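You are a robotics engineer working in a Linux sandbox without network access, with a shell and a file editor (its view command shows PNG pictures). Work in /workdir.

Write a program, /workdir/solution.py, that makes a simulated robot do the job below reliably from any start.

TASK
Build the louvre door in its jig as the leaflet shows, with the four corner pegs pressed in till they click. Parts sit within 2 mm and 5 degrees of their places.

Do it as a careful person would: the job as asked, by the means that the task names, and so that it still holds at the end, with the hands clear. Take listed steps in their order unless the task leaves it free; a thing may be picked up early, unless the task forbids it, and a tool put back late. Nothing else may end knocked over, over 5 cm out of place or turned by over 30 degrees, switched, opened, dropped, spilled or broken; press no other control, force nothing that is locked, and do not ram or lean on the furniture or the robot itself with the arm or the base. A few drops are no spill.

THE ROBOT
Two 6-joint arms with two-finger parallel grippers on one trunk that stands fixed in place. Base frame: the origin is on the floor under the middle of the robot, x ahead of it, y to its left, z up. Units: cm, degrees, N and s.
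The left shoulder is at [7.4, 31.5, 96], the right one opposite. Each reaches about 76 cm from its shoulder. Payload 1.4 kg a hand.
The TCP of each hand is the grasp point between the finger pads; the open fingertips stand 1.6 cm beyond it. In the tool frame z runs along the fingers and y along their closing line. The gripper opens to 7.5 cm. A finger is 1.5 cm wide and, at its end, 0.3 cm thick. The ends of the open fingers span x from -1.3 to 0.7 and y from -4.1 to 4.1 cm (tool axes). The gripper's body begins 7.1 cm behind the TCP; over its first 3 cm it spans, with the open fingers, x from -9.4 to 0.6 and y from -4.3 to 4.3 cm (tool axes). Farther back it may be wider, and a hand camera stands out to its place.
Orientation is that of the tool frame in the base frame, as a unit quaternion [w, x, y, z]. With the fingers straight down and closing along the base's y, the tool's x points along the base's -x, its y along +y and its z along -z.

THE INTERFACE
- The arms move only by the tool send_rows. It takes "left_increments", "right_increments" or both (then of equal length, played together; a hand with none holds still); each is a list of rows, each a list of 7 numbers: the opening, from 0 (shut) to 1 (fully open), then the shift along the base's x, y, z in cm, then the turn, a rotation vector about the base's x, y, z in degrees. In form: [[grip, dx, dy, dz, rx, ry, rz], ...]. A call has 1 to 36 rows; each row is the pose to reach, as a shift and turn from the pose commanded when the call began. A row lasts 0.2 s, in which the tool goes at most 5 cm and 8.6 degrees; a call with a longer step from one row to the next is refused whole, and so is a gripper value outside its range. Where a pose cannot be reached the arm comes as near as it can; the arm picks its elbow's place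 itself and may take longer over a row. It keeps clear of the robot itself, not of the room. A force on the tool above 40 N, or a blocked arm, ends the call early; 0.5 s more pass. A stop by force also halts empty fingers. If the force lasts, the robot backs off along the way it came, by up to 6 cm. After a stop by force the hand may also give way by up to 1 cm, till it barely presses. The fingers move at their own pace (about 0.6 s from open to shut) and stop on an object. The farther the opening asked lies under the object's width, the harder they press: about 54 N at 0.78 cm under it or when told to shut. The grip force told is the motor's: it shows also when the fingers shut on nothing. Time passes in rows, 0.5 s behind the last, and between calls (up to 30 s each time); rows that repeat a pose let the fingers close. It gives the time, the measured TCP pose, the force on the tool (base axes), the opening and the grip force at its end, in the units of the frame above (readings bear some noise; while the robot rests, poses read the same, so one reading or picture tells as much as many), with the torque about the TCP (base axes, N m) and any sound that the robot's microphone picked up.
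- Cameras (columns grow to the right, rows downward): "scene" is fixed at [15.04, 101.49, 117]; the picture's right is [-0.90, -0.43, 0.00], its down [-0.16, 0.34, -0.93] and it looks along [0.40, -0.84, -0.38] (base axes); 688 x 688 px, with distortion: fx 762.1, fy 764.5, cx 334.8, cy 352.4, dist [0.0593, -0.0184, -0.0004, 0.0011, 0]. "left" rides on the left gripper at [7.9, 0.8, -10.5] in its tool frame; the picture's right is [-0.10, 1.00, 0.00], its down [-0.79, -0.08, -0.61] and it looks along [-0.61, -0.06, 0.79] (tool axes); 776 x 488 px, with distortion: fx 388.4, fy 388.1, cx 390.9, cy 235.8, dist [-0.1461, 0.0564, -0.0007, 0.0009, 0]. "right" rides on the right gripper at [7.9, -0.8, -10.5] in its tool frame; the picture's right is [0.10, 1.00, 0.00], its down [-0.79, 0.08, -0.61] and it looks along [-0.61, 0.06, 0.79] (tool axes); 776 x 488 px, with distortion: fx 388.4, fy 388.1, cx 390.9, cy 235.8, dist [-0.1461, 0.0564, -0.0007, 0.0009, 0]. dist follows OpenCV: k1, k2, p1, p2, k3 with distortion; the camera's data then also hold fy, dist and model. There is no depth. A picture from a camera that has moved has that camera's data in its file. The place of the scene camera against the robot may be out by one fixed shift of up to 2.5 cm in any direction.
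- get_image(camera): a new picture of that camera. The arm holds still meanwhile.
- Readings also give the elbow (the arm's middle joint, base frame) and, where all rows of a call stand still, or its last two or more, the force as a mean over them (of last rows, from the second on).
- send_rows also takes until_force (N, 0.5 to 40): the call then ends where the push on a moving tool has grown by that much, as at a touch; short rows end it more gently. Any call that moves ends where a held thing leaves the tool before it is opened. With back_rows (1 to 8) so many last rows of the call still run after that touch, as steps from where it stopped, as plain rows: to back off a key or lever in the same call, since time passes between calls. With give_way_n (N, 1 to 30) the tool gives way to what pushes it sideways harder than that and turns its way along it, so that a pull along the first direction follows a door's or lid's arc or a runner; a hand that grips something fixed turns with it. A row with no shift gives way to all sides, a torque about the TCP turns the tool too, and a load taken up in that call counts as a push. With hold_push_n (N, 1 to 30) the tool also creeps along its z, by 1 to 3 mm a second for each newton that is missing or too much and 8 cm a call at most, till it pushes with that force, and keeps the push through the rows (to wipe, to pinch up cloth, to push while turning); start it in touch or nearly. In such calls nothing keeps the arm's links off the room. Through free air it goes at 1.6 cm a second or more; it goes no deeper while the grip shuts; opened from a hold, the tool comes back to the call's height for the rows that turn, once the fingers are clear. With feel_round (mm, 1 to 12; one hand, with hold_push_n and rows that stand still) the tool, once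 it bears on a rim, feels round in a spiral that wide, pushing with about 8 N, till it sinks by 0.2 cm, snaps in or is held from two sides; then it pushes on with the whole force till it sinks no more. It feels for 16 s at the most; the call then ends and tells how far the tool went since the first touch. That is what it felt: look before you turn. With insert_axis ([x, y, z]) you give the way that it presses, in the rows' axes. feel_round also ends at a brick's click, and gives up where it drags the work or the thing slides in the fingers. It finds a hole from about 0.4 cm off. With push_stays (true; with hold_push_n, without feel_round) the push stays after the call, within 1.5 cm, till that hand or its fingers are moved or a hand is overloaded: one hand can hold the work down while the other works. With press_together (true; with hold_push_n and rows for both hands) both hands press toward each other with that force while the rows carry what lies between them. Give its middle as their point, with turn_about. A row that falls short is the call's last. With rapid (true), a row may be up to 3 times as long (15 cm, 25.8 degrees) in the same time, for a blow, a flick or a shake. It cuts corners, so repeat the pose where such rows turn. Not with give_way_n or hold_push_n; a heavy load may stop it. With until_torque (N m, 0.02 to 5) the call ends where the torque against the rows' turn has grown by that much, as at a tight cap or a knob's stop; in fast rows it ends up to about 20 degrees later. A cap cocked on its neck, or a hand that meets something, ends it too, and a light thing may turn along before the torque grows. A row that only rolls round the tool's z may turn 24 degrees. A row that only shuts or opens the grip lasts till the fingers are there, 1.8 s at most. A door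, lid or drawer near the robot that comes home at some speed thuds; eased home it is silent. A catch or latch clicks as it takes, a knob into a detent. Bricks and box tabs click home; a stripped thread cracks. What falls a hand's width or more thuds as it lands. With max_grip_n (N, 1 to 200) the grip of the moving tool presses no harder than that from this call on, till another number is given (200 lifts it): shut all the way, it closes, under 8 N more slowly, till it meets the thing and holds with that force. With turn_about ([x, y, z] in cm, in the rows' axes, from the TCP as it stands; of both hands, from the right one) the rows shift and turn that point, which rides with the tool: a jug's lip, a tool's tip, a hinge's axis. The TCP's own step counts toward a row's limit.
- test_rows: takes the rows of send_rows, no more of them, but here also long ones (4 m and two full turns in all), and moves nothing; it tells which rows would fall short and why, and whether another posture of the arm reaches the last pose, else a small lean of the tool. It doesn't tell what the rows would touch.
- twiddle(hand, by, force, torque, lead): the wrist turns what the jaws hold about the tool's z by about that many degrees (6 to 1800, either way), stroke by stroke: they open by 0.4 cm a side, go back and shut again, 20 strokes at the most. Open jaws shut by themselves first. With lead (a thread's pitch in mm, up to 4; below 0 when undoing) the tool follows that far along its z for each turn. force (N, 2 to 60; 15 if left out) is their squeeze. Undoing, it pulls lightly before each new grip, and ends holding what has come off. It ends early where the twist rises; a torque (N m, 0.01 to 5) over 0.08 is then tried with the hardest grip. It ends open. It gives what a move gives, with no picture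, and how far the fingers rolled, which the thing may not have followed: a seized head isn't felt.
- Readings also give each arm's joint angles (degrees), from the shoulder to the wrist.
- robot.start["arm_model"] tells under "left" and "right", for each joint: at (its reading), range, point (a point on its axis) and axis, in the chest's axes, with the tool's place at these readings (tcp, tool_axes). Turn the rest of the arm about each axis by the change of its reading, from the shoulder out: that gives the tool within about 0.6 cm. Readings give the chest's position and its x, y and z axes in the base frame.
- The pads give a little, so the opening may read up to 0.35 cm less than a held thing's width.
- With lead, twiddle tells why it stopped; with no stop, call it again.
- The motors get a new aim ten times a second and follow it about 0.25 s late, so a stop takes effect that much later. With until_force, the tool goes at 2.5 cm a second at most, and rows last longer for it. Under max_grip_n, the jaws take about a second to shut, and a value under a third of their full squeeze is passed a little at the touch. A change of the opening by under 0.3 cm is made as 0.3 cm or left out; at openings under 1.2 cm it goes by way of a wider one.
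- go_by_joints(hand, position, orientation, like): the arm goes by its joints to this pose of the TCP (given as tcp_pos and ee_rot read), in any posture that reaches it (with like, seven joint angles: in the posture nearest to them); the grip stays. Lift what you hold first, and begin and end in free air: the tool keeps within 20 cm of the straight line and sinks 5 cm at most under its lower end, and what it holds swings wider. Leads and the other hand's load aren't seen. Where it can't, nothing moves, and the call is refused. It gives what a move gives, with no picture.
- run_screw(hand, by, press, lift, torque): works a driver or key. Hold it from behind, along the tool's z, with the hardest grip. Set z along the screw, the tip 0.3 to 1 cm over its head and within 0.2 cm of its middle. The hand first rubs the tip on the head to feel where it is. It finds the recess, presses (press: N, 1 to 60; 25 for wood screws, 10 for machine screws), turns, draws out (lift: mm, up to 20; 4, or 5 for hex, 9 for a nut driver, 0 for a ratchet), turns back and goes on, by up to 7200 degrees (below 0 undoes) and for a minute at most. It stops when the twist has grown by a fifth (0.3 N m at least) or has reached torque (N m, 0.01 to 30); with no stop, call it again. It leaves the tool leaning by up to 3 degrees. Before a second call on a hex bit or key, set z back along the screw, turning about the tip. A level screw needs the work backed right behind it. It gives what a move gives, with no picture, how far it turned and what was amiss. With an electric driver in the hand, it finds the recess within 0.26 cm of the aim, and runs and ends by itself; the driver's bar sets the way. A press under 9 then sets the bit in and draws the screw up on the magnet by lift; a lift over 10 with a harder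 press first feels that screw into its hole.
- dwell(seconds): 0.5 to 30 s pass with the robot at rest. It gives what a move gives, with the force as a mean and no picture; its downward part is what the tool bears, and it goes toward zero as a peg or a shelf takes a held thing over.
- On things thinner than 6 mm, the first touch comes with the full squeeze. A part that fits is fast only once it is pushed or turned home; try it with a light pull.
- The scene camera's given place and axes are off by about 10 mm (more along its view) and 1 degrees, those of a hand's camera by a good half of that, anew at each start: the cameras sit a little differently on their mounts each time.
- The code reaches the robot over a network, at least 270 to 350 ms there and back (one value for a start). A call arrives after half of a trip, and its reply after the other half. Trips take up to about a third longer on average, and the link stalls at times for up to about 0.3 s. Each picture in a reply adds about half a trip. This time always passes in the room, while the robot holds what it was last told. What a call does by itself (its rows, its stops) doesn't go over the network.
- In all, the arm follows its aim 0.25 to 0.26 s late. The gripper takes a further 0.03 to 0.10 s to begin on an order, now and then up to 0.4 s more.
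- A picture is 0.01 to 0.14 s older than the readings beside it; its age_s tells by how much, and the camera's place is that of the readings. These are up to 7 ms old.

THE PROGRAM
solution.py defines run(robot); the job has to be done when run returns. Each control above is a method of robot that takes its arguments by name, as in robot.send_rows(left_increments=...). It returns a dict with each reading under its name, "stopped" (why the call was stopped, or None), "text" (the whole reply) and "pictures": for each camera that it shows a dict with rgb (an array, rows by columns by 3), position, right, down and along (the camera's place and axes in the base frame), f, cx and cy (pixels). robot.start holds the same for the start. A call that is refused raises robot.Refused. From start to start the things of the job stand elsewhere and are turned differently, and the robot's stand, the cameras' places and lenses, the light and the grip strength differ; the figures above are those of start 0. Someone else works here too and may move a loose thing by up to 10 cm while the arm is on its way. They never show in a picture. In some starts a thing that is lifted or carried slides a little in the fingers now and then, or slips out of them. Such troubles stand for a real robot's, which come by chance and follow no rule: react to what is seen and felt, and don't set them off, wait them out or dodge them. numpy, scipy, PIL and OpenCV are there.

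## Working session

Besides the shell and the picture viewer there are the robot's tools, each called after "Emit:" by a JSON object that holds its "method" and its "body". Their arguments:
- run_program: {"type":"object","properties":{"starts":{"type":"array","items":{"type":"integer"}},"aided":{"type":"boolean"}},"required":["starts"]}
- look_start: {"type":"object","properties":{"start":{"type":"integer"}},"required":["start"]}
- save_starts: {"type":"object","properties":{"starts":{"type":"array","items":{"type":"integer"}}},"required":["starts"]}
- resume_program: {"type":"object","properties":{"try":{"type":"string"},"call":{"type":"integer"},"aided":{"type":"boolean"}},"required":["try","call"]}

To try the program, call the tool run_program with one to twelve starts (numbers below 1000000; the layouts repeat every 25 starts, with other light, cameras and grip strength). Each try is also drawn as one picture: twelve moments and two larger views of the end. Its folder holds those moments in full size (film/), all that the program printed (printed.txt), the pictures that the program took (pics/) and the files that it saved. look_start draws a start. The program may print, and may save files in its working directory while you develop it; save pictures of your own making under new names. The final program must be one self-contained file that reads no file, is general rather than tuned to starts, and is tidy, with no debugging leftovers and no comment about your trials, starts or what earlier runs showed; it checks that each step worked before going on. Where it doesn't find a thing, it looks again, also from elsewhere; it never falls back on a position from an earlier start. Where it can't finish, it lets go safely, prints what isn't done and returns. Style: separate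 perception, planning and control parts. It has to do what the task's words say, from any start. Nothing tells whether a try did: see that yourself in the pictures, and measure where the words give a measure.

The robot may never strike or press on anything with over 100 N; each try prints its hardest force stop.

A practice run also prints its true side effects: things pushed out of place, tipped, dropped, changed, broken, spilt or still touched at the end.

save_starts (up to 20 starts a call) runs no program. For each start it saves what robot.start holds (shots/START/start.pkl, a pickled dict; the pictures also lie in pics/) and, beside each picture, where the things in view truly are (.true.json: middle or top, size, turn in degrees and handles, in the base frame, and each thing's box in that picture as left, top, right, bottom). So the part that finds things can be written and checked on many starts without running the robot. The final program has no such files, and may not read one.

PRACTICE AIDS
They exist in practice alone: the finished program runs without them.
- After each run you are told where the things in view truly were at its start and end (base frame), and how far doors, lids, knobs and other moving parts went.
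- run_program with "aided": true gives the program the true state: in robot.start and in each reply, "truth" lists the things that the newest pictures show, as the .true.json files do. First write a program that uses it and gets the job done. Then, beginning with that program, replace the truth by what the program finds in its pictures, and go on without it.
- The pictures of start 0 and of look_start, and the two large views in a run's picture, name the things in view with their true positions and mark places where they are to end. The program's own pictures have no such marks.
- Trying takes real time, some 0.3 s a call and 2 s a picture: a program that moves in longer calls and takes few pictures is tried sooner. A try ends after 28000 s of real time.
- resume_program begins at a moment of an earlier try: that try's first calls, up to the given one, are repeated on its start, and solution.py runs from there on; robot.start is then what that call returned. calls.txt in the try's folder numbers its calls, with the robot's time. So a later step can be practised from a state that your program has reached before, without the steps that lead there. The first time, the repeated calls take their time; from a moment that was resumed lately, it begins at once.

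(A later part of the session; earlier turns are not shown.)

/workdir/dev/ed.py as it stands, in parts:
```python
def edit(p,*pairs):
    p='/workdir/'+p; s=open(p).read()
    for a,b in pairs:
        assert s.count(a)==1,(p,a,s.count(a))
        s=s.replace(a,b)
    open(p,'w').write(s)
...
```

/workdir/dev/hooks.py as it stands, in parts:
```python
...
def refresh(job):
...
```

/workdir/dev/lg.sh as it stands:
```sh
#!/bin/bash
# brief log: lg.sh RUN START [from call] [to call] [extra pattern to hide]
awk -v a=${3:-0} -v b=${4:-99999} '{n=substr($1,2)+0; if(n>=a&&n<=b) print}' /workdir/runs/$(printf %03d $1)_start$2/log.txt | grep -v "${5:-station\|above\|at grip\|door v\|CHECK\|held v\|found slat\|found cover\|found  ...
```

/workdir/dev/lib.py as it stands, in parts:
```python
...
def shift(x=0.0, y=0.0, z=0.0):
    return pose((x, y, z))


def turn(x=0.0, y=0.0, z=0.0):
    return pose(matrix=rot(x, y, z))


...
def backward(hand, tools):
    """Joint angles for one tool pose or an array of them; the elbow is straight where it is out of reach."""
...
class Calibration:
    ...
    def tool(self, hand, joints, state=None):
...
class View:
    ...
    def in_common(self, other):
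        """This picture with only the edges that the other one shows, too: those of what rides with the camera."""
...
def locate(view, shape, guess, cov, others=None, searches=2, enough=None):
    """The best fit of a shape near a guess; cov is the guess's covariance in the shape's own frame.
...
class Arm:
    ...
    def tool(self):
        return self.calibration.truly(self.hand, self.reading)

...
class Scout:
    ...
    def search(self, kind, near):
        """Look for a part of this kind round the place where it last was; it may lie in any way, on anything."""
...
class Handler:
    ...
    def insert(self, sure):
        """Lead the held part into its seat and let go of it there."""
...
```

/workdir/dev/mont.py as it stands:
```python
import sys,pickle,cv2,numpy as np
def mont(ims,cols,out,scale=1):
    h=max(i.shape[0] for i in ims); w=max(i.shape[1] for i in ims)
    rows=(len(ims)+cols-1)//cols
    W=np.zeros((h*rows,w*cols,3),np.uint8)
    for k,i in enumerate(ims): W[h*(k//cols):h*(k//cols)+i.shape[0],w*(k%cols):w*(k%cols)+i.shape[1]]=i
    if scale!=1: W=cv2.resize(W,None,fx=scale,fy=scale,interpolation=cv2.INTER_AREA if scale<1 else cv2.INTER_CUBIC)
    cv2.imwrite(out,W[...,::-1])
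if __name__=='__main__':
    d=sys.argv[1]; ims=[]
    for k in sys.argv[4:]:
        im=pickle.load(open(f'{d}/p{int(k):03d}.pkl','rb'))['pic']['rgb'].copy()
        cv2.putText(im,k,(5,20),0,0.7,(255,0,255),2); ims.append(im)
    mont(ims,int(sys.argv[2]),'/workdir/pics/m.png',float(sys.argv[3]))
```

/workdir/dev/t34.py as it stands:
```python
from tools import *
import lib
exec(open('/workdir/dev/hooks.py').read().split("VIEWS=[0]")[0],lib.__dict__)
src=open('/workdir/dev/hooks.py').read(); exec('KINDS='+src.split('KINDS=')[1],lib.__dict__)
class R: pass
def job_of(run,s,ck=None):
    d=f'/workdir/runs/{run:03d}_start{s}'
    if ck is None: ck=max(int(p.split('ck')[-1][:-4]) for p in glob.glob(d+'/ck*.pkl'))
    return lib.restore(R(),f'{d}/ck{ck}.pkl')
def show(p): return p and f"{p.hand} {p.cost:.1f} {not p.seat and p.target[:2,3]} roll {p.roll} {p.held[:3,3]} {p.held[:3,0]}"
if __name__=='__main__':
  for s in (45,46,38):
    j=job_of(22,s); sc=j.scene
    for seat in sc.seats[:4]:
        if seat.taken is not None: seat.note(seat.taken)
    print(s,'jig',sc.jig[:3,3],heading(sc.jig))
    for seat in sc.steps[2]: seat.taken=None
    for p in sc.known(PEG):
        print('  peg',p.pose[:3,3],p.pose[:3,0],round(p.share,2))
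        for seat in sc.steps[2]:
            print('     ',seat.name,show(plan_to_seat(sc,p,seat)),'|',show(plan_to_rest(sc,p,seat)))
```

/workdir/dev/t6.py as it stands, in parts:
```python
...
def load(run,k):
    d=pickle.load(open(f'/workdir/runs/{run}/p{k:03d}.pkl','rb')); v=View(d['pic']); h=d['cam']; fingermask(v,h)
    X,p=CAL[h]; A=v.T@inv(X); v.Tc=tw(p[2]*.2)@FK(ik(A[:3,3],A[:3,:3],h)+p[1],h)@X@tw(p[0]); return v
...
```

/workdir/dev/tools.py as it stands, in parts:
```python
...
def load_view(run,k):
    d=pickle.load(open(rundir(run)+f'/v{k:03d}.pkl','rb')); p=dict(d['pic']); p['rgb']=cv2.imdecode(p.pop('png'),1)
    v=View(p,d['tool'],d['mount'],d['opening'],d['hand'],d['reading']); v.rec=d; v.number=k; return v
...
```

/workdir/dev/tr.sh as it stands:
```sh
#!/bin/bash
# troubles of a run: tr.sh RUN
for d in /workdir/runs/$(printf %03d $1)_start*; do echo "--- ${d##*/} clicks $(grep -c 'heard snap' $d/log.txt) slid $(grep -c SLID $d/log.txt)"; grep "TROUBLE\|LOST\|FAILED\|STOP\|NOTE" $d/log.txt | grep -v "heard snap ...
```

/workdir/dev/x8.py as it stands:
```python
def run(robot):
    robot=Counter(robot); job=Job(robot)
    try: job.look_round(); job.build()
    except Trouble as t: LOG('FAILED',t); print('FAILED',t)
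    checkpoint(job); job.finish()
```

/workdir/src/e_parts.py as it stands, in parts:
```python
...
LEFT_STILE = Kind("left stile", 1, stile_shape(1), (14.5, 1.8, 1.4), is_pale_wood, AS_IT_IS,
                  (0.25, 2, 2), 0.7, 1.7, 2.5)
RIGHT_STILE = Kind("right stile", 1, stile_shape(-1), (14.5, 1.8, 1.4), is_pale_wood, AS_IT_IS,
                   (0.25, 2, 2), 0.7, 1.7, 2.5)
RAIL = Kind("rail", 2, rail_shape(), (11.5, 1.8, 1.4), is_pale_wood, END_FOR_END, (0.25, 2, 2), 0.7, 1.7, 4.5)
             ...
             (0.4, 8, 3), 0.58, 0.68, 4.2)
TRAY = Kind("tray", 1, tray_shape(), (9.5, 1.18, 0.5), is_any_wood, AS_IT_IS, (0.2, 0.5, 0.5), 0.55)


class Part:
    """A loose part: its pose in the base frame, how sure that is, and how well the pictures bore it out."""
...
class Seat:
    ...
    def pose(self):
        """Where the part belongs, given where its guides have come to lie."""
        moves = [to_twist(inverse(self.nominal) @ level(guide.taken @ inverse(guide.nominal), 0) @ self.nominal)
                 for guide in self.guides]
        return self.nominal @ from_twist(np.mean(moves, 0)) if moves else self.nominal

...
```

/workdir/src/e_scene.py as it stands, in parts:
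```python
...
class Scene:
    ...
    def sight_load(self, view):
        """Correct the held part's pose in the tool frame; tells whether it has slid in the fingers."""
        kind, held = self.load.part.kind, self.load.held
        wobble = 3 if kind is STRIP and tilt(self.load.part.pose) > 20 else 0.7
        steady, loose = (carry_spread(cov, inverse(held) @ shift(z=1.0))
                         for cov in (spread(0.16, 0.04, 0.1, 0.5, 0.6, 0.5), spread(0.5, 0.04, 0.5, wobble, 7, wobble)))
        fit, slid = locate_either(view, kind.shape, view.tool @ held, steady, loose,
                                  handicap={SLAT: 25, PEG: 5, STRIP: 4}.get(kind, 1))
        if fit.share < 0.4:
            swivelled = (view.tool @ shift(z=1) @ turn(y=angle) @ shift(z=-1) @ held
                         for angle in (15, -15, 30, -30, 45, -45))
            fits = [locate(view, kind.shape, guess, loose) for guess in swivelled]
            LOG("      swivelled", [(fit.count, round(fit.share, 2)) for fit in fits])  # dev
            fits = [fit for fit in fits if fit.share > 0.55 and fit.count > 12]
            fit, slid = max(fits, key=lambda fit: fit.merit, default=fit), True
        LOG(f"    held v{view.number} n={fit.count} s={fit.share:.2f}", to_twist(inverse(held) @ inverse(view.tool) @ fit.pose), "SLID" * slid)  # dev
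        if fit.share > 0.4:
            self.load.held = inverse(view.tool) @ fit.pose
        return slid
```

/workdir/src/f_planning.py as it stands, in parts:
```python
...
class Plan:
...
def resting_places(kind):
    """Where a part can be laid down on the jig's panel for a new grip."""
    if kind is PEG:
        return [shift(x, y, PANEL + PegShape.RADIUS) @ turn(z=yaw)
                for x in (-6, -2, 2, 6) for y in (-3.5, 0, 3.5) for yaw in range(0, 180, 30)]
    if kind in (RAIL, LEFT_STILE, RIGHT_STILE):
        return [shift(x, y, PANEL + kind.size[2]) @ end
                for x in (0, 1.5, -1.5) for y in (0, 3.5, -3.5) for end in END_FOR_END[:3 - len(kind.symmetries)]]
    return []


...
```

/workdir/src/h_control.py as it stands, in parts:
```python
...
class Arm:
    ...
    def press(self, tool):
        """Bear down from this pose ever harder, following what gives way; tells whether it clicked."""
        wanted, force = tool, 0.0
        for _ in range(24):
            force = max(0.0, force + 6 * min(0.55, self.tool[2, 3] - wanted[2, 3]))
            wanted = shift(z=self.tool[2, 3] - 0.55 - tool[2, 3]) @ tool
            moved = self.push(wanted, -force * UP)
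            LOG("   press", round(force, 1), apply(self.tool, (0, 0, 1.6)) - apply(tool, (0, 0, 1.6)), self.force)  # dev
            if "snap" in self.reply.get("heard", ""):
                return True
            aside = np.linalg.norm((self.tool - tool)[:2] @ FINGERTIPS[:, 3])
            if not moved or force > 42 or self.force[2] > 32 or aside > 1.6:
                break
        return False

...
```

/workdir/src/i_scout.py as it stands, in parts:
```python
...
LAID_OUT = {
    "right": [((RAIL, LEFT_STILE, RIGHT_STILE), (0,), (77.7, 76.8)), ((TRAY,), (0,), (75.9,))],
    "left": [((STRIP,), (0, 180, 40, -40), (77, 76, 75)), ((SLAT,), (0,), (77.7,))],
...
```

```bash
cd /workdir; dev/tr.sh 62; for d in runs/062*; do echo -n "$(basename $d): "; grep "DEPTH" $d/log.txt 2>/dev/null | awk '{k=$3" "$4; if($0~/strip/) k=$3"S"; else if($0~/peg/) k="peg"; else if($0~/slat/) k="slat"; else if($0~/rail/) k="rail"; else k="stile"; c[k]++} END{printf "stile %d rail %d peg %d slat %d stripL %d stripR %d\n",c["stile"],c["rail"],c["peg"],c["slat"],c["leftS"],c["rightS"]}'; done
```

```text
--- 062_start294 clicks 4 slid 0
[66] NOTE 66 left hand out of reach, approached as far as the arm can row 2 (row 2: the arm would meet the rob
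[69] NOTE 69 left hand out of reach, approached as far as the arm can row 2 (row 2: the arm would meet the rob
--- 062_start295 clicks 4 slid 1
--- 062_start296 clicks 4 slid 0
[370] NOTE 370 right hand out of reach, approached as far as the arm can row 2 (row 2: the arm can't take that
[371] NOTE 371 right hand out of reach, approached as far as the arm can row 1 (row 1: the arm can't take that
[372] NOTE 372 right hand out of reach, approached as far as the arm can row 1 (row 1: the arm can't take that
[373] NOTE 373 right hand out of reach, approached as far as the arm can row 1 (row 1: the arm can't take that
[374] NOTE 374 right hand out of reach, approached as far as the arm can row 1 (row 1: the arm can't take that
[375] NOTE 375 right hand out of reach, approached as far as the arm can row 1 (row 1: the arm can't take that
[378] NOTE 378 right hand out of reach, approached as far as the arm can row 1 (row 1: the arm can't take that
[378] LOST a peg was lost [ 60.25 -20.84 74.38]
--- 062_start297 clicks 4 slid 0
[361] STOP 361 stopped in row 3 (right hand): the force on the tool passed its limit at 49 N (the readings are
--- 062_start298 clicks 4 slid 1
[74] NOTE 74 left hand out of reach, approached as far as the arm can row 1 (row 1: the arm would meet the rob
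[96] NOTE 96 left hand out of reach, approached as far as the arm can row 1 (row 1: the arm would meet the rob
[154] TROUBLE the left stile does not go in
--- 062_start303 clicks 4 slid 1
[96] NOTE 96 left hand out of reach, approached as far as the arm can row 2 (row 2: the arm would meet the rob
[104] NOTE 104 left hand out of reach, approached as far as the arm can row 2 (row 2: the arm would meet the r
[115] NOTE 115 left hand out of reach, approached as far as the arm can row 2 (row 2: the arm would meet the r
062_start294: stile 2 rail 2 peg 4 slat 10 stripL 1 stripR 1
062_start295: stile 2 rail 2 peg 4 slat 10 stripL 1 stripR 1
062_start296: stile 2 rail 2 peg 4 slat 10 stripL 1 stripR 1
062_start297: stile 2 rail 2 peg 4 slat 10 stripL 1 stripR 1
062_start298: stile 4 rail 2 peg 4 slat 10 stripL 1 stripR 1
062_start303: stile 2 rail 2 peg 4 slat 10 stripL 1 stripR 1
```

View /workdir/runs/062_start297/film.png

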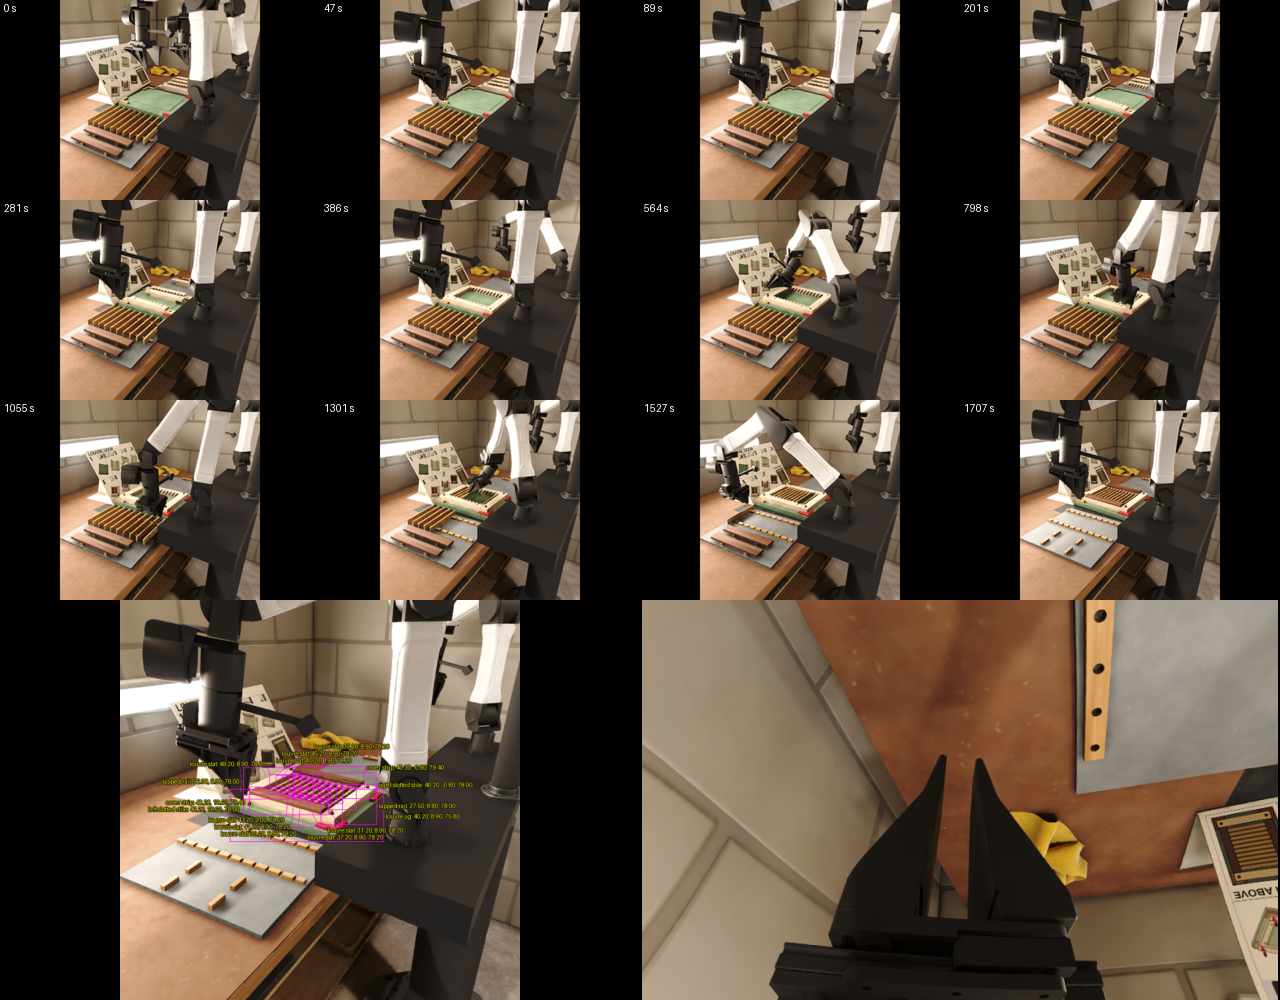

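```bash
cd /workdir; dev/lg.sh 62 297 345 372 "either|in seat" | cut -c1-260; echo; dev/lg.sh 62 296 364 400 "either\|in seat" | cut -c1-200|head -30; echo;  dev/lg.sh 62 298 98 190 "either\|in seat" | cut -c1-150 | head -60
```

```text
[346] door v89 n=208 s=0.83 [-0.03 -0.14 -0.15 0.03 -0.04 0.06]
[352] press 3.3 [-0.86 -0.41 -0.59] [-2.7, -1.8, 1.6]
[353] press 0.0 [-0.69 -0.41 -0.63] [-2.2, -3.2, 3.4]
[354] press 3.1 [-0.73 -0.42 -0.66] [-0.2, 0.1, 6.4]
[355] press 6.1 [-0.82 -0.51 -0.81] [-4.1, -2.6, 7.3]
[356] press 8.5 [-1.03 -0.49 -0.85] [0.4, 0.6, 10.0]
[357] press 11.6 [-1.06 -0.52 -0.96] [0.0, -0.5, 10.8]
[358] press 14.3 [-1.03 -0.63 -1.01] [0.5, 0.3, 14.0]
[359] press 17.3 [-1.16 -0.6 -1.09] [-1.8, -1.6, 15.6]
[360] press 20.1 [-1.07 -0.7 -1.14] [0.8, 0.5, 18.7]
[361] STOP 361 stopped in row 3 (right hand): the force on the tool passed its limit at 49 N (the readings are from after the stop); the commanded pose is now the me
[361] press 23.1 [-1.2 -0.66 -1.5 ] [0.1, -0.1, 0.0]
[364] door v90 n=227 s=0.87 [-0.03 -0.03 -0.12 0.11 0.01 -0.02]
[364] in seat [(29, 0.81)]
[364] RESULT far right peg v90 (29, 0.81, ([ 1.11, -0.01, -0. , 0.09, 0.66, -1.54]), (-0.28))
[366] door v91 n=221 s=0.84 [ 0. 0.05 -0.11 0.07 0.01 -0.04]
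[372] press 3.3 [-0.22 -0.1 0.2 ] [1.5, 2.0, 4.5]

[366] door v90 n=82 s=0.85 [ 0.02 0.06 -0.01 0.08 -0.01 0.01]
[366] RESULT far right peg v90 (27, 0.77, ([ 1.62, 0.04, -0.05, 0.05, -0.07, -1.4 ]), (-0.24))
[366] CHECKPOINT
[366] == near left peg right cost 13.5 to rest [ 59.89 -20.78 74.49] roll 0 held [-0.09 0. 1.36] [ 0.94 -0. -0.34]
[369] part v91 39 0.65 [ -0.36 -0.04 -0.11 -0.01 -11.38 0.2 ]
[370] NOTE 370 right hand out of reach, approached as far as the arm can row 2 (row 2: the arm can't take that pose from this posture; short by 1.3 cm and 5.0 degrees) [5
[371] NOTE 371 right hand out of reach, approached as far as the arm can row 1 (row 1: the arm can't take that pose from this posture; short by 1.5 cm and 5.0 degrees) [5
[372] NOTE 372 right hand out of reach, approached as far as the arm can row 1 (row 1: the arm can't take that pose from this posture; short by 1.3 cm and 4.0 degrees) [5
[373] NOTE 373 right hand out of reach, approached as far as the arm can row 1 (row 1: the arm can't take that pose from this posture; short by 1.2 cm and 4.0 degrees) [5
[374] NOTE 374 right hand out of reach, approached as far as the arm can row 1 (row 1: the arm can't take that pose from this posture; short by 1.2 cm and 4.0 degrees) [5
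[375] NOTE 375 right hand out of reach, approached as far as the arm can row 1 (row 1: the arm can't take that pose from this posture; short by 0.4 cm and 1.0 degrees) [5
[375] at grip [ 0.75 -0.44 -1.79 -0.17 -2.62 0.17]
[376] width 0.00
[378] NOTE 378 right hand out of reach, approached as far as the arm can row 1 (row 1: the arm can't take that pose from this posture; short by 1.3 cm and 2.0 degrees) [5
[378] LOST a peg was lost [ 60.25 -20.84 74.38]
[388] close peg [ 58.43 -19.18 74.84] 0.71 84 -> [ 58.33 -19.34 75.15] [ 0.84 0.06 -0.54] 0.72 57 [95, 96]
[392] close peg [ 59.82 -20.85 74.31] 0.62 41 -> [ 59.84 -20.81 74.47] [ 0.96 -0.27 0.01] 0.63 31 [97, 98]
[392] found peg [ 58.33 -19.34 75.15] yaw 4 tilt 33 share 0.72
[392] found peg [ 59.84 -20.81 74.49] yaw -16 tilt 1 share 0.63

[101] find jig [(234, 0.83, [40.5, 15.6]), (55, 0.41, [36.8, 42.0]), (109, 0.43, [41.5, -8.1]), (232, 0.82, [40.5, 15.6])]
[101] == left stile left cost 1.6 to seat [47.91 -4.27 76.25] roll 0 held [-2.45 0. 2.11] [-0.97 0. 0.26]
[103] part v29 120 0.95 [-0.04 0.14 0.33 -0.17 -0.15 0.14]
[109] at grip [ 0.03 0.01 0.06 -0.33 -0.1 0.18]
[115] held v31 n=44 s=0.54 [ 0.09 0.04 0.02 -0.14 0.19 0.81] 
[115] door v31 n=77 s=0.77 [-0.05 0.03 0.04 -0.03 0. -0.16]
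[119] above [-0.38 -0.4 2.39 -0.04 3.48 -0.04]
[120] station [ 0.02 -0.5 1.45 -0.37 2.13 0.05]
[121] station [ 1.03 -0.58 1.25 -0.38 2.15 0.05]
[122] station [ 0.83 -0.5 0.84 -0.21 -1.19 -0.13]
[123] station [ 0.19 0.4 0.59 -0.94 -0.9 0.94]
[124] station [ 0.18 0.4 0.44 -0.69 -0.7 0.97]
[125] station [ 0.15 0.16 0.43 -0.41 -0.83 0.54]
[126] strained v32 n=73 s=0.75 [-0.09 0.03 -0.08 0.2 0.11 -0.09]
[126] DEPTH left stile 0.6 0.71
[131] held v34 n=46 s=0.57 [ 0.02 -0.02 0.04 -0.06 -1.17 -0.42] 
[131] door v34 n=82 s=0.78 [ 0.01 -0.03 0.03 0.05 0.04 -0.07]
[132] above [-0.37 -0.5 2.38 0.08 3.24 -0.13]
[133] station [ 0.18 -0.54 1.46 -0.47 2.14 0.06]
[134] station [ 1.02 -0.51 1.22 -0.26 2.25 0.19]
[135] station [ 0.76 -0.44 0.8 -0.19 -0.97 0.01]
[136] station [ 0.28 0.38 0.67 -0.57 -1.16 1.01]
[137] station [ 0.3 0.29 0.44 -0.76 -0.92 0.76]
[138] station [ 0.3 0.09 0.4 -0.72 -0.93 0.41]
[139] strained v35 n=71 s=0.76 [-0.07 0.03 -0.08 0.18 0.09 -0.08]
[139] DEPTH left stile 0.65 0.78
[144] held v37 n=86 s=0.88 [ 1.9 -0.02 0.06 0. -1.14 -0.21] SLID
[154] laid v38 (89, 0.94, ([-0.4 , -0.1 , 0.06, -0.27, 0.05, -0.11]))
[154] found left stile [47.53 -4.2 76.59] yaw 1 tilt 1 share 0.92
[154] TROUBLE the left stile does not go in
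[154] == left stile left cost 1.4 to seat [47.53 -4.2 76.59] roll 0 held [-2.45 0. 2.11] [-0.97 0. 0.26]
[156] part v39 82 0.93 [ 0.06 0.16 -0.02 -0.06 0.04 0.17]
[162] at grip [-0.01 0. -0.13 -0.13 0.27 0.04]
[168] held v41 n=71 s=0.87 [ 0.11 -0. 0.16 -0.39 0.24 -0.06] 
[168] door v41 n=86 s=0.82 [-0.02 -0.01 0.04 0.07 0.01 -0.06]
[172] above [-0.29 -0.33 2.38 -0.05 3.25 0.16]
[173] station [-0.38 -0.24 1.16 -0.08 2.91 0.27]
[174] station [ 0.2 -0.25 1.05 0.05 3.37 0.28]
[175] station [ 0.11 -0.24 0.43 0.03 0.28 0.07]
[176] station [ 0.04 0.32 0.61 -0.8 -0.8 0.46]
[177] station [ 0.07 0.26 0.05 -0.78 -0.45 0.45]
[178] station [ 0.05 0.08 0.04 -0.72 -0.45 -0. ]
[179] strained v42 n=81 s=0.81 [-0.04 0. -0.06 0.28 0.08 -0.03]
[179] DEPTH left stile 0.15 0.22
[183] door v43 n=179 s=0.81 [ 0.02 -0.04 0.07 0.12 -0.17 0.05]
[183] RESULT left stile v43 (82, 0.92, ([-0.04, -0.01, 0.03, -0.44, -0.31, 0.01]), (0.13))
[183] CHECKPOINT
[183] == right stile right cost 1.1 to seat [ 48.02 -10.64 76.29] roll 0 held [-2.5 -0. 1.84] [-0.98 -0. 0.17]
[186] part v44 85 0.92 [-0.05 0.11 -0.01 -0.03 -0.06 -0.01]
[190] at grip [-0.08 0.07 0.01 0.22 -0.19 -0.07]
```

```bash
cd /workdir; cat > dev/t94.py <<'E'
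import glob,re,collections,numpy as np
S=collections.defaultdict(list)
for d in sorted(glob.glob('/workdir/runs/05[78]_*')+glob.glob('/workdir/runs/06*')):
    k=None
    for l in open(d+'/log.txt'):
        if '] == ' in l and 'hand over' not in l:
            k=next((w for w in('stile','rail','peg','slat','strip') if w in l),'peg')
        m=re.search(r'held v(\d+) n=(\d+) s=([\d.]+)',l)
        if m: S[k].append((float(m[3]),d[-12:],int(m[1]),'SLID' in l))
for k,v in S.items():
    v.sort(); print(k,len(v),np.percentile([x[0] for x in v],[5,25,50]),v[:7])
E
python dev/t94.py; grep -n "def load_view" -A16 dev/tools.py
```

```text
stile 72 [0.771 0.84  0.88 ] [(0.54, '062_start298', 31, False), (0.57, '062_start298', 34, False), (0.75, '057_start242', 29, False), (0.76, '060_start279', 31, False), (0.78, '058_start238', 31, False), (0.78, '061_start310', 36, False), (0.79, '057_start226', 27, False)]
rail 78 [0.78 0.89 0.93] [(0.71, '057_start243', 40, False), (0.72, '060_start289', 49, False), (0.77, '061_start304', 56, False), (0.78, '058_start249', 48, False), (0.78, '058_start263', 44, False), (0.78, '060_start284', 44, False), (0.8, '060_start281', 42, False)]
peg 224 [0.65 0.81 0.94] [(0.45, '062_start296', 82, False), (0.5, '061_start311', 99, False), (0.54, '060_start280', 86, False), (0.59, '057_start232', 125, False), (0.59, '061_start302', 120, False), (0.61, '057_start232', 119, False), (0.61, '057_start232', 122, False)]
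slat 285 [0.56 0.62 0.68] [(0.44, '058_start268', 170, False), (0.45, '058_start268', 182, False), (0.47, '062_start294', 165, False), (0.48, '058_start263', 158, False), (0.49, '060_start289', 159, False), (0.52, '057_start243', 169, False), (0.52, '058_start268', 176, False)]
strip 68 [0.767 0.82  0.86 ] [(0.68, '061_start302', 202, False), (0.71, '057_start243', 192, True), (0.75, '057_start242', 194, False), (0.76, '061_start310', 184, False), (0.78, '060_start284', 187, False), (0.79, '057_start226', 190, False), (0.79, '060_start287', 184, False)]
83:def load_view(run,k):
84-    d=pickle.load(open(rundir(run)+f'/v{k:03d}.pkl','rb')); p=dict(d['pic']); p['rgb']=cv2.imdecode(p.pop('png'),1)
85-    v=View(p,d['tool'],d['mount'],d['opening'],d['hand'],d['reading']); v.rec=d; v.number=k; return v
86-def save(name,ims,cols=2):
87-    h=max(i.shape[0] for i in ims); w=max(i.shape[1] for i in ims); rows=-(-len(ims)//cols); out=np.zeros((rows*h,cols*w,3),np.uint8)
88-    for k,i in enumerate(ims): out[k//cols*h:k//cols*h+i.shape[0],k%cols*w:k%cols*w+i.shape[1]]=i
89-    cv2.imwrite(name,out[...,::-1])
```

```bash
cd /workdir; python - <<'E'
import sys; sys.path.insert(0,'dev')
from ed import *
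edit('src/e_scene.py',('''        if fit.share < 0.4:
            swivelled = (view.tool @ shift(z=1) @ turn(y=angle) @ shift(z=-1) @ held
                         for angle in (15, -15, 30, -30, 45, -45))
            fits = [locate(view, kind.shape, guess, loose) for guess in swivelled]
''','''        if fit.share < (0.66 if kind in FRAME else 0.4):
            guesses = [shift(z=1) @ turn(y=angle) @ shift(z=-1) @ held for angle in (15, -15, 30, -30, 45, -45)]
            guesses += [held @ shift(x) for x in (1, -1, 2, -2, 3, -3) if kind in FRAME]
            fits = [locate(view, kind.shape, view.tool @ guess, loose) for guess in guesses]
'''),
('''            fits = [fit for fit in fits if fit.share > 0.55 and fit.count > 12]
''','''            fits = [other for other in fits if other.share > max(0.55, fit.share + 0.1) and other.count > 12]
'''))
edit('src/e_parts.py',('''(0.2, 0.5, 0.5), 0.55)
''','''(0.2, 0.5, 0.5), 0.55)
FRAME = RAIL, LEFT_STILE, RIGHT_STILE
'''))
edit('src/f_planning.py',('if kind in (RAIL, LEFT_STILE, RIGHT_STILE):','if kind in FRAME:'))
edit('src/i_scout.py',('((RAIL, LEFT_STILE, RIGHT_STILE), (0,)','(FRAME, (0,)'))
E
dev/build.sh; cd dev; cat > t95.py <<'E'
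from t34 import *
lib.LOG=print
r,s=62,298
import os
ck=min(int(p.split('ck')[-1][:-4]) for p in glob.glob(f'/workdir/runs/062_start{s}/ck*.pkl'))
j=job_of(r,s,ck); lib.refresh(j); sc=j.scene
a,b=load_view((r,s),30),load_view((r,s),31)
held=pose((-2.45,0,2.11),np.array([[-0.966,0,0.259],[0,1,0],[-0.259,0,-0.966]]).T)
sc.load=Plan(0,'left',Part(lib.LEFT_STILE,np.eye(4),None),held,3.6,5,0)
print(sc.sight_load(b.in_common(a)))
E
python t95.py
```

```text
      either 43 0.53 79 0.81 gain 48 [ 2.01  0.06  0.04 -0.56  0.31  0.86]
    held v31 n=79 s=0.81 [ 2.01  0.06  0.04 -0.56  0.31  0.86] SLID
True
```

```bash
cd /workdir/dev; cat >> t95.py <<'E'
for k in range(6):
    sc.load.held=held; sc.sight_load(b.in_common(a))
E
python t95.py | grep -v either; sed -n 1,400p /workdir/runs/062_start297/log.txt | awk '{n=substr($1,2)+0; if(n>=335&&n<=385) print}' | cut -c1-150 | head -40; sed -n 346,353p /workdir/runs/062_start297/calls.txt | cut -c1-250
```

```text
    held v31 n=79 s=0.81 [ 2.01  0.06  0.04 -0.56  0.31  0.86] SLID
True
    held v31 n=79 s=0.81 [ 2.01  0.06  0.04 -0.56  0.31  0.86] SLID
      swivelled [(62, 0.62), (39, 0.48), (12, 0.18), (11, 0.31), (0, 0.0), (15, 0.41), (79, 0.81), (42, 0.57), (79, 0.81), (37, 0.54), (79, 0.81), (40, 0.57)]
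    held v31 n=79 s=0.81 [ 2.01  0.06  0.04 -0.56  0.3   0.86] SLID
      swivelled [(60, 0.6), (39, 0.48), (12, 0.18), (12, 0.33), (0, 0.0), (12, 0.32), (79, 0.81), (45, 0.56), (79, 0.81), (37, 0.54), (79, 0.81), (39, 0.56)]
    held v31 n=79 s=0.81 [ 2.01  0.06  0.04 -0.58  0.3   0.86] SLID
    held v31 n=78 s=0.80 [ 2.01  0.06  0.04 -0.59  0.31  0.86] SLID
      swivelled [(60, 0.61), (39, 0.48), (12, 0.18), (11, 0.31), (0, 0.0), (13, 0.35), (79, 0.81), (45, 0.56), (79, 0.81), (37, 0.54), (79, 0.81), (40, 0.56)]
    held v31 n=79 s=0.81 [ 2.01  0.06  0.04 -0.57  0.3   0.86] SLID
      swivelled [(78, 0.8), (37, 0.46), (0, 0.0), (10, 0.28), (0, 0.0), (10, 0.28), (79, 0.81), (36, 0.51), (79, 0.81), (37, 0.54), (79, 0.81), (34, 0.55)]
    held v31 n=79 s=0.81 [ 2.01  0.06  0.04 -0.58  0.3   0.86] SLID
[335]    station [ -0.61   0.45   0.08   0.07  -6.21 -31.39]
[336]    station [ -0.15   0.95  -0.38  -0.31  -5.65 -32.52]
[337]    station [ -0.25   0.44  -0.16   0.17  -2.72 -17.24]
[338]    station [ 0.33  0.09 -0.13  0.    0.32 -1.65]
[339]    station [ 0.36  0.03 -0.14 -0.18  0.21 -1.01]
[340]     strained v87 n=119 s=0.86 [ 0.03 -0.07 -0.06  0.19  0.28 -0.15]
[340]    DEPTH far right peg -0.25 -0.18
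[344]     door v88 n=148 s=0.80 [-0.05  0.04 -0.04 -0.04 -0.07 -0.07]
[344]       in seat [(24, 0.77)]
[344]   RESULT far right peg v88 (24, 0.77, array([ 0.17,  0.03,  0.01,  0.09,  0.65, -1.44]), np.float64(-0.17))
[346]     door v89 n=208 s=0.83 [-0.03 -0.14 -0.15  0.03 -0.04  0.06]
[352]    press 3.3 [-0.86 -0.41 -0.59] [-2.7, -1.8, 1.6]
[353]    press 0.0 [-0.69 -0.41 -0.63] [-2.2, -3.2, 3.4]
[354]    press 3.1 [-0.73 -0.42 -0.66] [-0.2, 0.1, 6.4]
[355]    press 6.1 [-0.82 -0.51 -0.81] [-4.1, -2.6, 7.3]
[356]    press 8.5 [-1.03 -0.49 -0.85] [0.4, 0.6, 10.0]
[357]    press 11.6 [-1.06 -0.52 -0.96] [0.0, -0.5, 10.8]
[358]    press 14.3 [-1.03 -0.63 -1.01] [0.5, 0.3, 14.0]
[359]    press 17.3 [-1.16 -0.6  -1.09] [-1.8, -1.6, 15.6]
[360]    press 20.1 [-1.07 -0.7  -1.14] [0.8, 0.5, 18.7]
[361]    STOP 361 stopped in row 3 (right hand): the force on the tool passed its limit at 49 N (the readings are from after the stop); the commanded 
[361]    press 23.1 [-1.2  -0.66 -1.5 ] [0.1, -0.1, 0.0]
[364]     door v90 n=227 s=0.87 [-0.03 -0.03 -0.12  0.11  0.01 -0.02]
[364]       in seat [(29, 0.81)]
[364]   RESULT far right peg v90 (29, 0.81, array([ 1.11, -0.01, -0.  ,  0.09,  0.66, -1.54]), np.float64(-0.28))
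[366]     door v91 n=221 s=0.84 [ 0.    0.05 -0.11  0.07  0.01 -0.04]
[372]    press 3.3 [-0.22 -0.1   0.2 ] [1.5, 2.0, 4.5]
[373]    press 3.6 [-0.2   0.01  0.14] [-1.4, -0.6, 5.6]
[374]    press 6.5 [-0.3  -0.1   0.06] [-0.3, 0.5, 8.3]
[375]    press 9.3 [-0.37 -0.16 -0.03] [1.7, 1.3, 9.5]
[376]    press 12.1 [-0.42 -0.2  -0.12] [1.4, -1.0, 12.2]
[377]    press 14.8 [-0.54 -0.16 -0.24] [-1.2, -0.3, 12.7]
[378]    NOTE 378 heard snap
[378]    press 17.4 [-0.6  -0.24 -0.66] [1.0, 0.9, 11.8]
[381]     door v92 n=209 s=0.82 [ 0.01  0.07 -0.07  0.03  0.03 -0.09]
[381]       in seat [(25, 0.74)]
[381]   RESULT far right peg v92 (25, 0.74, array([ 1.7 , -0.07,  0.01,  0.09,  0.36, -1.16]), np.float64(-0.27))
[381] CHECKPOINT
[381] == near left peg right cost 11.9 to rest [ 20.74 -42.04  74.5 ] roll 0 held [0.04 0.   1.33] [-0.98 -0.   -0.17]
[383]       either 25 0.66 24 0.60 gain -3 [-0.23  0.    0.1  -0.01  0.58  3.24]
346 682.4 s get_image
347 684.3 s send_rows
348 685.4 s send_rows
349 686.4 s send_rows
350 687.4 s send_rows
351 688.4 s send_rows
352 690.0 s send_rows
353 691.3 s send_rows
```

```bash
cd /workdir; cat > dev/t96.py <<'E'
import glob,re,numpy as np
np.set_printoptions(precision=2,suppress=True,linewidth=200)
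R=[]
for d in sorted(glob.glob('/workdir/runs/05[78]_*')+glob.glob('/workdir/runs/06*')):
    L=open(d+'/log.txt').read().split('\n')
    for i,l in enumerate(L):
        if ' press ' in l and ' press ' not in L[i-1] and 'NOTE' not in L[i-1] and 'STOP' not in L[i-1]:
            v=np.array([float(x) for x in l.split('[')[2].split(']')[0].split()])
            n=int(l[1:l.index(']')])-int(L[i-1][1:L[i-1].index(']')])
            j=i
            while ' press ' in L[j+1] or 'NOTE' in L[j+1] or 'STOP' in L[j+1]: j+=1
            R.append((np.linalg.norm(v[:2]),d[-12:],l[:6],n,v,L[j].split()[2]))
R.sort(key=lambda r:-r[0]); print(len(R))
for r in R[:8]: print(r)
print(sorted(float(r[-1]) for r in R if r[-1][0].isdigit())[-10:])
E
python dev/t96.py; ls runs/062_start297 | grep -v "^v[0-9]\|^ck"; grep -n "class Counter" -A32 dev/hooks.py
```

```text
113
(np.float64(1.2781236246936365), '060_start280', '[363] ', 6, array([-1.2 , -0.44, -0.84]), '21.6')
(np.float64(1.13718951806636), '057_start243', '[288] ', 5, array([-1.04,  0.46, -0.61]), '13.3')
(np.float64(0.952732911156112), '062_start297', '[352] ', 6, array([-0.86, -0.41, -0.59]), '23.1')
(np.float64(0.8006247560499238), '061_start302', '[395] ', 3, array([-0.71,  0.37, -0.4 ]), '20.2')
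(np.float64(0.7627581530209953), '062_start295', '[340] ', 4, array([-0.63, -0.43, -0.53]), '12.5')
(np.float64(0.7022819946431775), '062_start298', '[444] ', 3, array([-0.66,  0.24, -0.43]), '17.5')
(np.float64(0.61773780845922), '058_start268', '[280] ', 3, array([-0.54,  0.3 , -0.62]), '15.0')
(np.float64(0.6161980201201558), '058_start238', '[396] ', 6, array([-0.41, -0.46, -0.45]), '17.6')
[21.8, 21.9, 23.1, 23.2, 24.8, 25.2, 25.4, 25.8, 26.1, 26.7]
calls.txt
film
film.png
log.txt
pics
printed.txt
solution.py
6:class Counter:
7-    def __init__(s, robot): s._r=robot; s.n=0; s.t=0
8-    def __getattr__(s, k):
9-        f=getattr(s._r,k)
10-        if k in('start','Refused'): return f
11-        def g(**kw):
12-            s.n+=1; r=f(**kw); s.t=r.get('time',s.t)
13-            if r.get('stopped'): LOG('   STOP',s.n,r['stopped'][:150])
14-            for key in r:
15-                if 'heard' in key or 'reach' in key: LOG('   NOTE',s.n,key,r[key],*([r[key.split()[0]+k] for k in ('_tcp_pos','_ee_rot','_joint angles')] if 'reach' in key else []))
16-            return r
17-        return g
18-VIEWS=[0]; LOADS=[None]
19-_look=Arm.look
20-def look(self):
21-    v=_look(self); v.number=VIEWS[0]; VIEWS[0]+=1
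22-    d={k:x for k,x in v.picture.items() if k!='rgb'}
23-    d['png']=cv2.imencode('.png',v.rgb)[1]
24-    pickle.dump(dict(pic=d,tool=v.tool,mount=v.mount,opening=self.width,hand=v.hand,reading=v.reading,call=self.robot.n,load=LOADS[0] and LOADS[0].load and LOADS[0].load.held,cal=(self.calibration.state.copy(),self.calibration.cov.copy())),open(f'v{v.number:03d}.pkl','wb'))
25-    return v
26-Arm.look=look
27-LOGF=open('log.txt','w'); ROBOT=[None]
28-def LOG(*a): print(f'[{ROBOT[0].n}]',*a,file=LOGF,flush=True)
29-_ci=Counter.__init__
30-def ci(s,robot): _ci(s,robot); ROBOT[0]=s
31-Counter.__init__=ci
32-KINDS={k.name:k for k in (LEFT_STILE,RIGHT_STILE,RAIL,PEG,SLAT,STRIP,TRAY)}
33-class _P(pickle.Pickler):
34-    def persistent_id(s,o):
35-        if isinstance(o,Kind): return ('kind',o.name)
36-        if isinstance(o,Counter): return ('robot',)
37-        if isinstance(o,type) and o.__name__ in globals() and globals()[o.__name__] is o and o.__module__==Job.__module__: return ('cls',o.__name__)
38-        if isinstance(o,dict) and 'pictures' in o and 'text' in o: return ('reply',)
```

```bash
cd /workdir; dev/lg.sh 60 280 352 392 xxx | head -36; dev/lg.sh 57 243 280 300 xxx | head -20;  dev/lg.sh 61 302 388 408 xxx | head -20; cat > dev/t97.py <<'E'
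from t34 import *
for r,s,k in ((62,297,89),(62,297,91)):
    v=load_view((r,s),k); print(v.hand,backward(v.hand,v.reading),v.tool[:3,2],v.tool[:3,3],v.tool[:3,0])
E
cd dev; python t97.py
```

```text
[355] door v92 n=133 s=0.78 [-0.06 -0.03 0.08 -0.24 -0.27 -0.09]
[355] in seat [(24, 0.77)]
[355] RESULT far right peg v92 (24, 0.77, ([ 0.35, 0.02, 0.01, 0. , 0.76, -0.88]), (-0.27))
[357] door v93 n=148 s=0.76 [-0.12 -0.16 0.06 -0.09 -0.05 0.07]
[363] press 3.3 [-1.2 -0.44 -0.84] [0.2, 0.3, -0.2]
[364] press 0.0 [-0.95 -0.25 -1.08] [-0.3, -0.6, 2.3]
[365] press 1.8 [-1.02 -0.4 -1.36] [-1.1, -0.9, 5.5]
[366] press 3.4 [-1.18 -0.55 -1.79] [-6.9, -1.9, 4.9]
[367] press 4.2 [-1.19 -0.39 -1.74] [3.3, 0.5, 7.1]
[368] press 7.5 [-1.29 -0.33 -1.89] [-4.7, -2.5, 9.3]
[369] press 9.9 [-1.23 -0.5 -1.89] [-0.6, -0.4, 11.6]
[370] press 13.2 [-1.33 -0.36 -2.01] [-3.9, -1.8, 13.8]
[371] press 15.8 [-1.38 -0.43 -2.04] [-5.4, -1.4, 15.7]
[372] press 18.9 [-1.33 -0.67 -2.13] [0.2, -0.5, 17.8]
[373] press 21.6 [-1.38 -0.85 -2.2 ] [-1.5, 0.6, 18.8]
[376] door v94 n=161 s=0.77 [-0.08 -0.02 0.09 -0.03 -0.03 0.01]
[376] in seat [(31, 0.82)]
[376] RESULT far right peg v94 (31, 0.82, ([ 0.75, -0. , 0.03, 0.01, 2.16, -1.01]), (-0.23))
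[378] door v95 n=163 s=0.77 [-0.06 0.2 0.06 -0.13 -0.11 -0.11]
[384] press 3.3 [-0.36 -0.2 -0.21] [1.1, 0.8, 3.5]
[385] press 1.8 [-0.36 -0.2 -0.26] [-2.3, -1.6, 3.6]
[386] press 4.8 [-0.42 -0.21 -0.46] [2.7, 1.5, 5.2]
[387] press 6.9 [-0.44 -0.25 -0.58] [-2.6, -0.7, 6.2]
[388] press 9.5 [-0.56 -0.35 -0.79] [-2.0, -0.5, 9.5]
[389] NOTE 389 heard snap
[389] press 11.6 [-0.74 -0.24 -1.21] [-3.9, -2.2, 10.5]
[392] door v96 n=165 s=0.81 [-0.08 0.06 0. 0.03 0.02 -0.12]
[392] in seat [(27, 0.77)]
[392] RESULT far right peg v96 (27, 0.77, ([ 1.71, -0.05, -0.02, 0.01, 1.55, -0.61]), (-0.29))
[392] CHECKPOINT
[392] == near left peg right cost 11.8 to rest [ 63.45 -35.66 75.72] roll 0 held [-0.08 -0. 1.46] [-0.87 -0. 0.5 ]
[281] door v81 n=155 s=0.87 [ 0.09 -0.01 0.08 -0.32 0.07 0.11]
[281] in seat [(28, 0.9)]
[281] RESULT far left peg v81 (28, 0.9, ([ 0.31, -0.01, -0.01, -0.06, 0.09, 0.57]), (-0.31))
[283] door v82 n=207 s=0.87 [-0.07 0.11 0.02 0.09 0.04 -0.02]
[288] press 3.3 [-1.04 0.46 -0.61] [-0.4, 1.0, 0.4]
[289] press 0.0 [-0.66 0.34 -0.53] [3.5, -1.7, 2.7]
[290] press 3.3 [-0.72 0.35 -0.69] [-0.3, 0.5, 4.5]
[291] press 5.7 [-0.83 0.31 -1.04] [0.9, 0.4, 4.8]
[292] press 6.9 [-0.82 0.32 -1.19] [-0.3, 0.8, 8.2]
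[293] press 9.3 [-0.92 0.35 -1.32] [-2.4, 0.6, 9.5]
[294] press 11.8 [-1.05 0.45 -1.61] [-0.5, 1.6, 10.4]
[295] NOTE 295 heard snap
[295] press 13.3 [-1.07 0.6 -1.86] [-1.7, 0.2, 12.6]
[298] door v83 n=207 s=0.86 [-0.06 -0.03 0.03 0.07 0.17 0.15]
[298] in seat [(25, 0.71)]
[298] RESULT far left peg v83 (25, 0.71, ([ 1.64, -0.04, -0.04, -0.06, -0.34, 1.04]), (-0.26))
[298] CHECKPOINT
[298] == far right peg right cost 10.4 to rest [ 36.39 -40.02 75.49] roll 0 held [-0.04 0. 1.19] [ 1. -0. -0.09]
[390] door v104 n=250 s=0.90 [ 0.31 0.36 0.24 -0.13 0.05 0.16]
[390] in seat [(26, 0.84)]
[390] RESULT far right peg v104 (26, 0.84, ([ 0.64, -0.01, 0.05, -0.13, 0.1 , -0.4 ]), (-0.33))
[392] door v105 n=70 s=0.81 [ 0.06 -0.13 -0.11 0.13 -0.04 0. ]
[395] press 3.3 [-0.71 0.37 -0.4 ] [-3.9, 2.4, 2.5]
[396] press 0.0 [-0.42 0.3 -0.37] [-2.1, 0.8, 2.7]
[397] press 3.3 [-0.5 0.29 -0.59] [1.0, -0.8, 6.6]
[398] press 5.3 [-0.59 0.22 -0.8 ] [-0.3, -0.2, 7.7]
[399] press 7.3 [-0.62 0.33 -0.97] [-3.4, 1.4, 8.5]
[400] press 9.6 [-0.87 0.33 -1.12] [-1.1, 0.4, 9.5]
[401] press 12.1 [-0.89 0.39 -1.22] [-0.5, 0.1, 12.8]
[402] press 14.8 [-0.93 0.31 -1.27] [2.8, -0.8, 14.6]
[403] press 17.8 [-1.11 0.34 -1.42] [0.6, -1.5, 15.9]
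[404] NOTE 404 heard snap
[404] press 20.2 [-1.43 0.47 -1.97] [-1.5, 0.4, 15.0]
[407] door v106 n=68 s=0.82 [ 0.04 -0.12 -0.15 0.13 -0.09 -0. ]
[407] in seat [(31, 0.89)]
[407] RESULT far right peg v106 (31, 0.89, ([ 1.69, 0. , 0.04, -0.13, 0.05, -0.97]), (-0.3))
[407] CHECKPOINT
[407] == near left peg right cost 10.9 to rest [ 62.4 -35.65 74.97] roll 0 held [-0.08 0. 1.42] [-0.91 -0. 0.42]
right [34.66 52.34 55.88 49.74 92.65  5.  ] [ 0.3   0.17 -0.94] [49.33 -1.04 85.93] [-0.82 -0.46 -0.34]
right [34.81 52.83 58.39 48.55 92.55  4.83] [ 0.27  0.15 -0.95] [48.67 -1.34 84.4 ] [-0.82 -0.47 -0.31]
```

```bash
cd /workdir; python - <<'E'
import sys; sys.path.insert(0,'dev')
from ed import *
edit('src/h_control.py',('''        wanted, force = tool, 0.0
        for _ in range(24):''','''        wanted, force = self.tool, 0.0
        for _ in range(26):'''))
E
dev/build.sh dev/hooks.py dev/x8.py; python dev/chk.py
```

```text
(no output)
```

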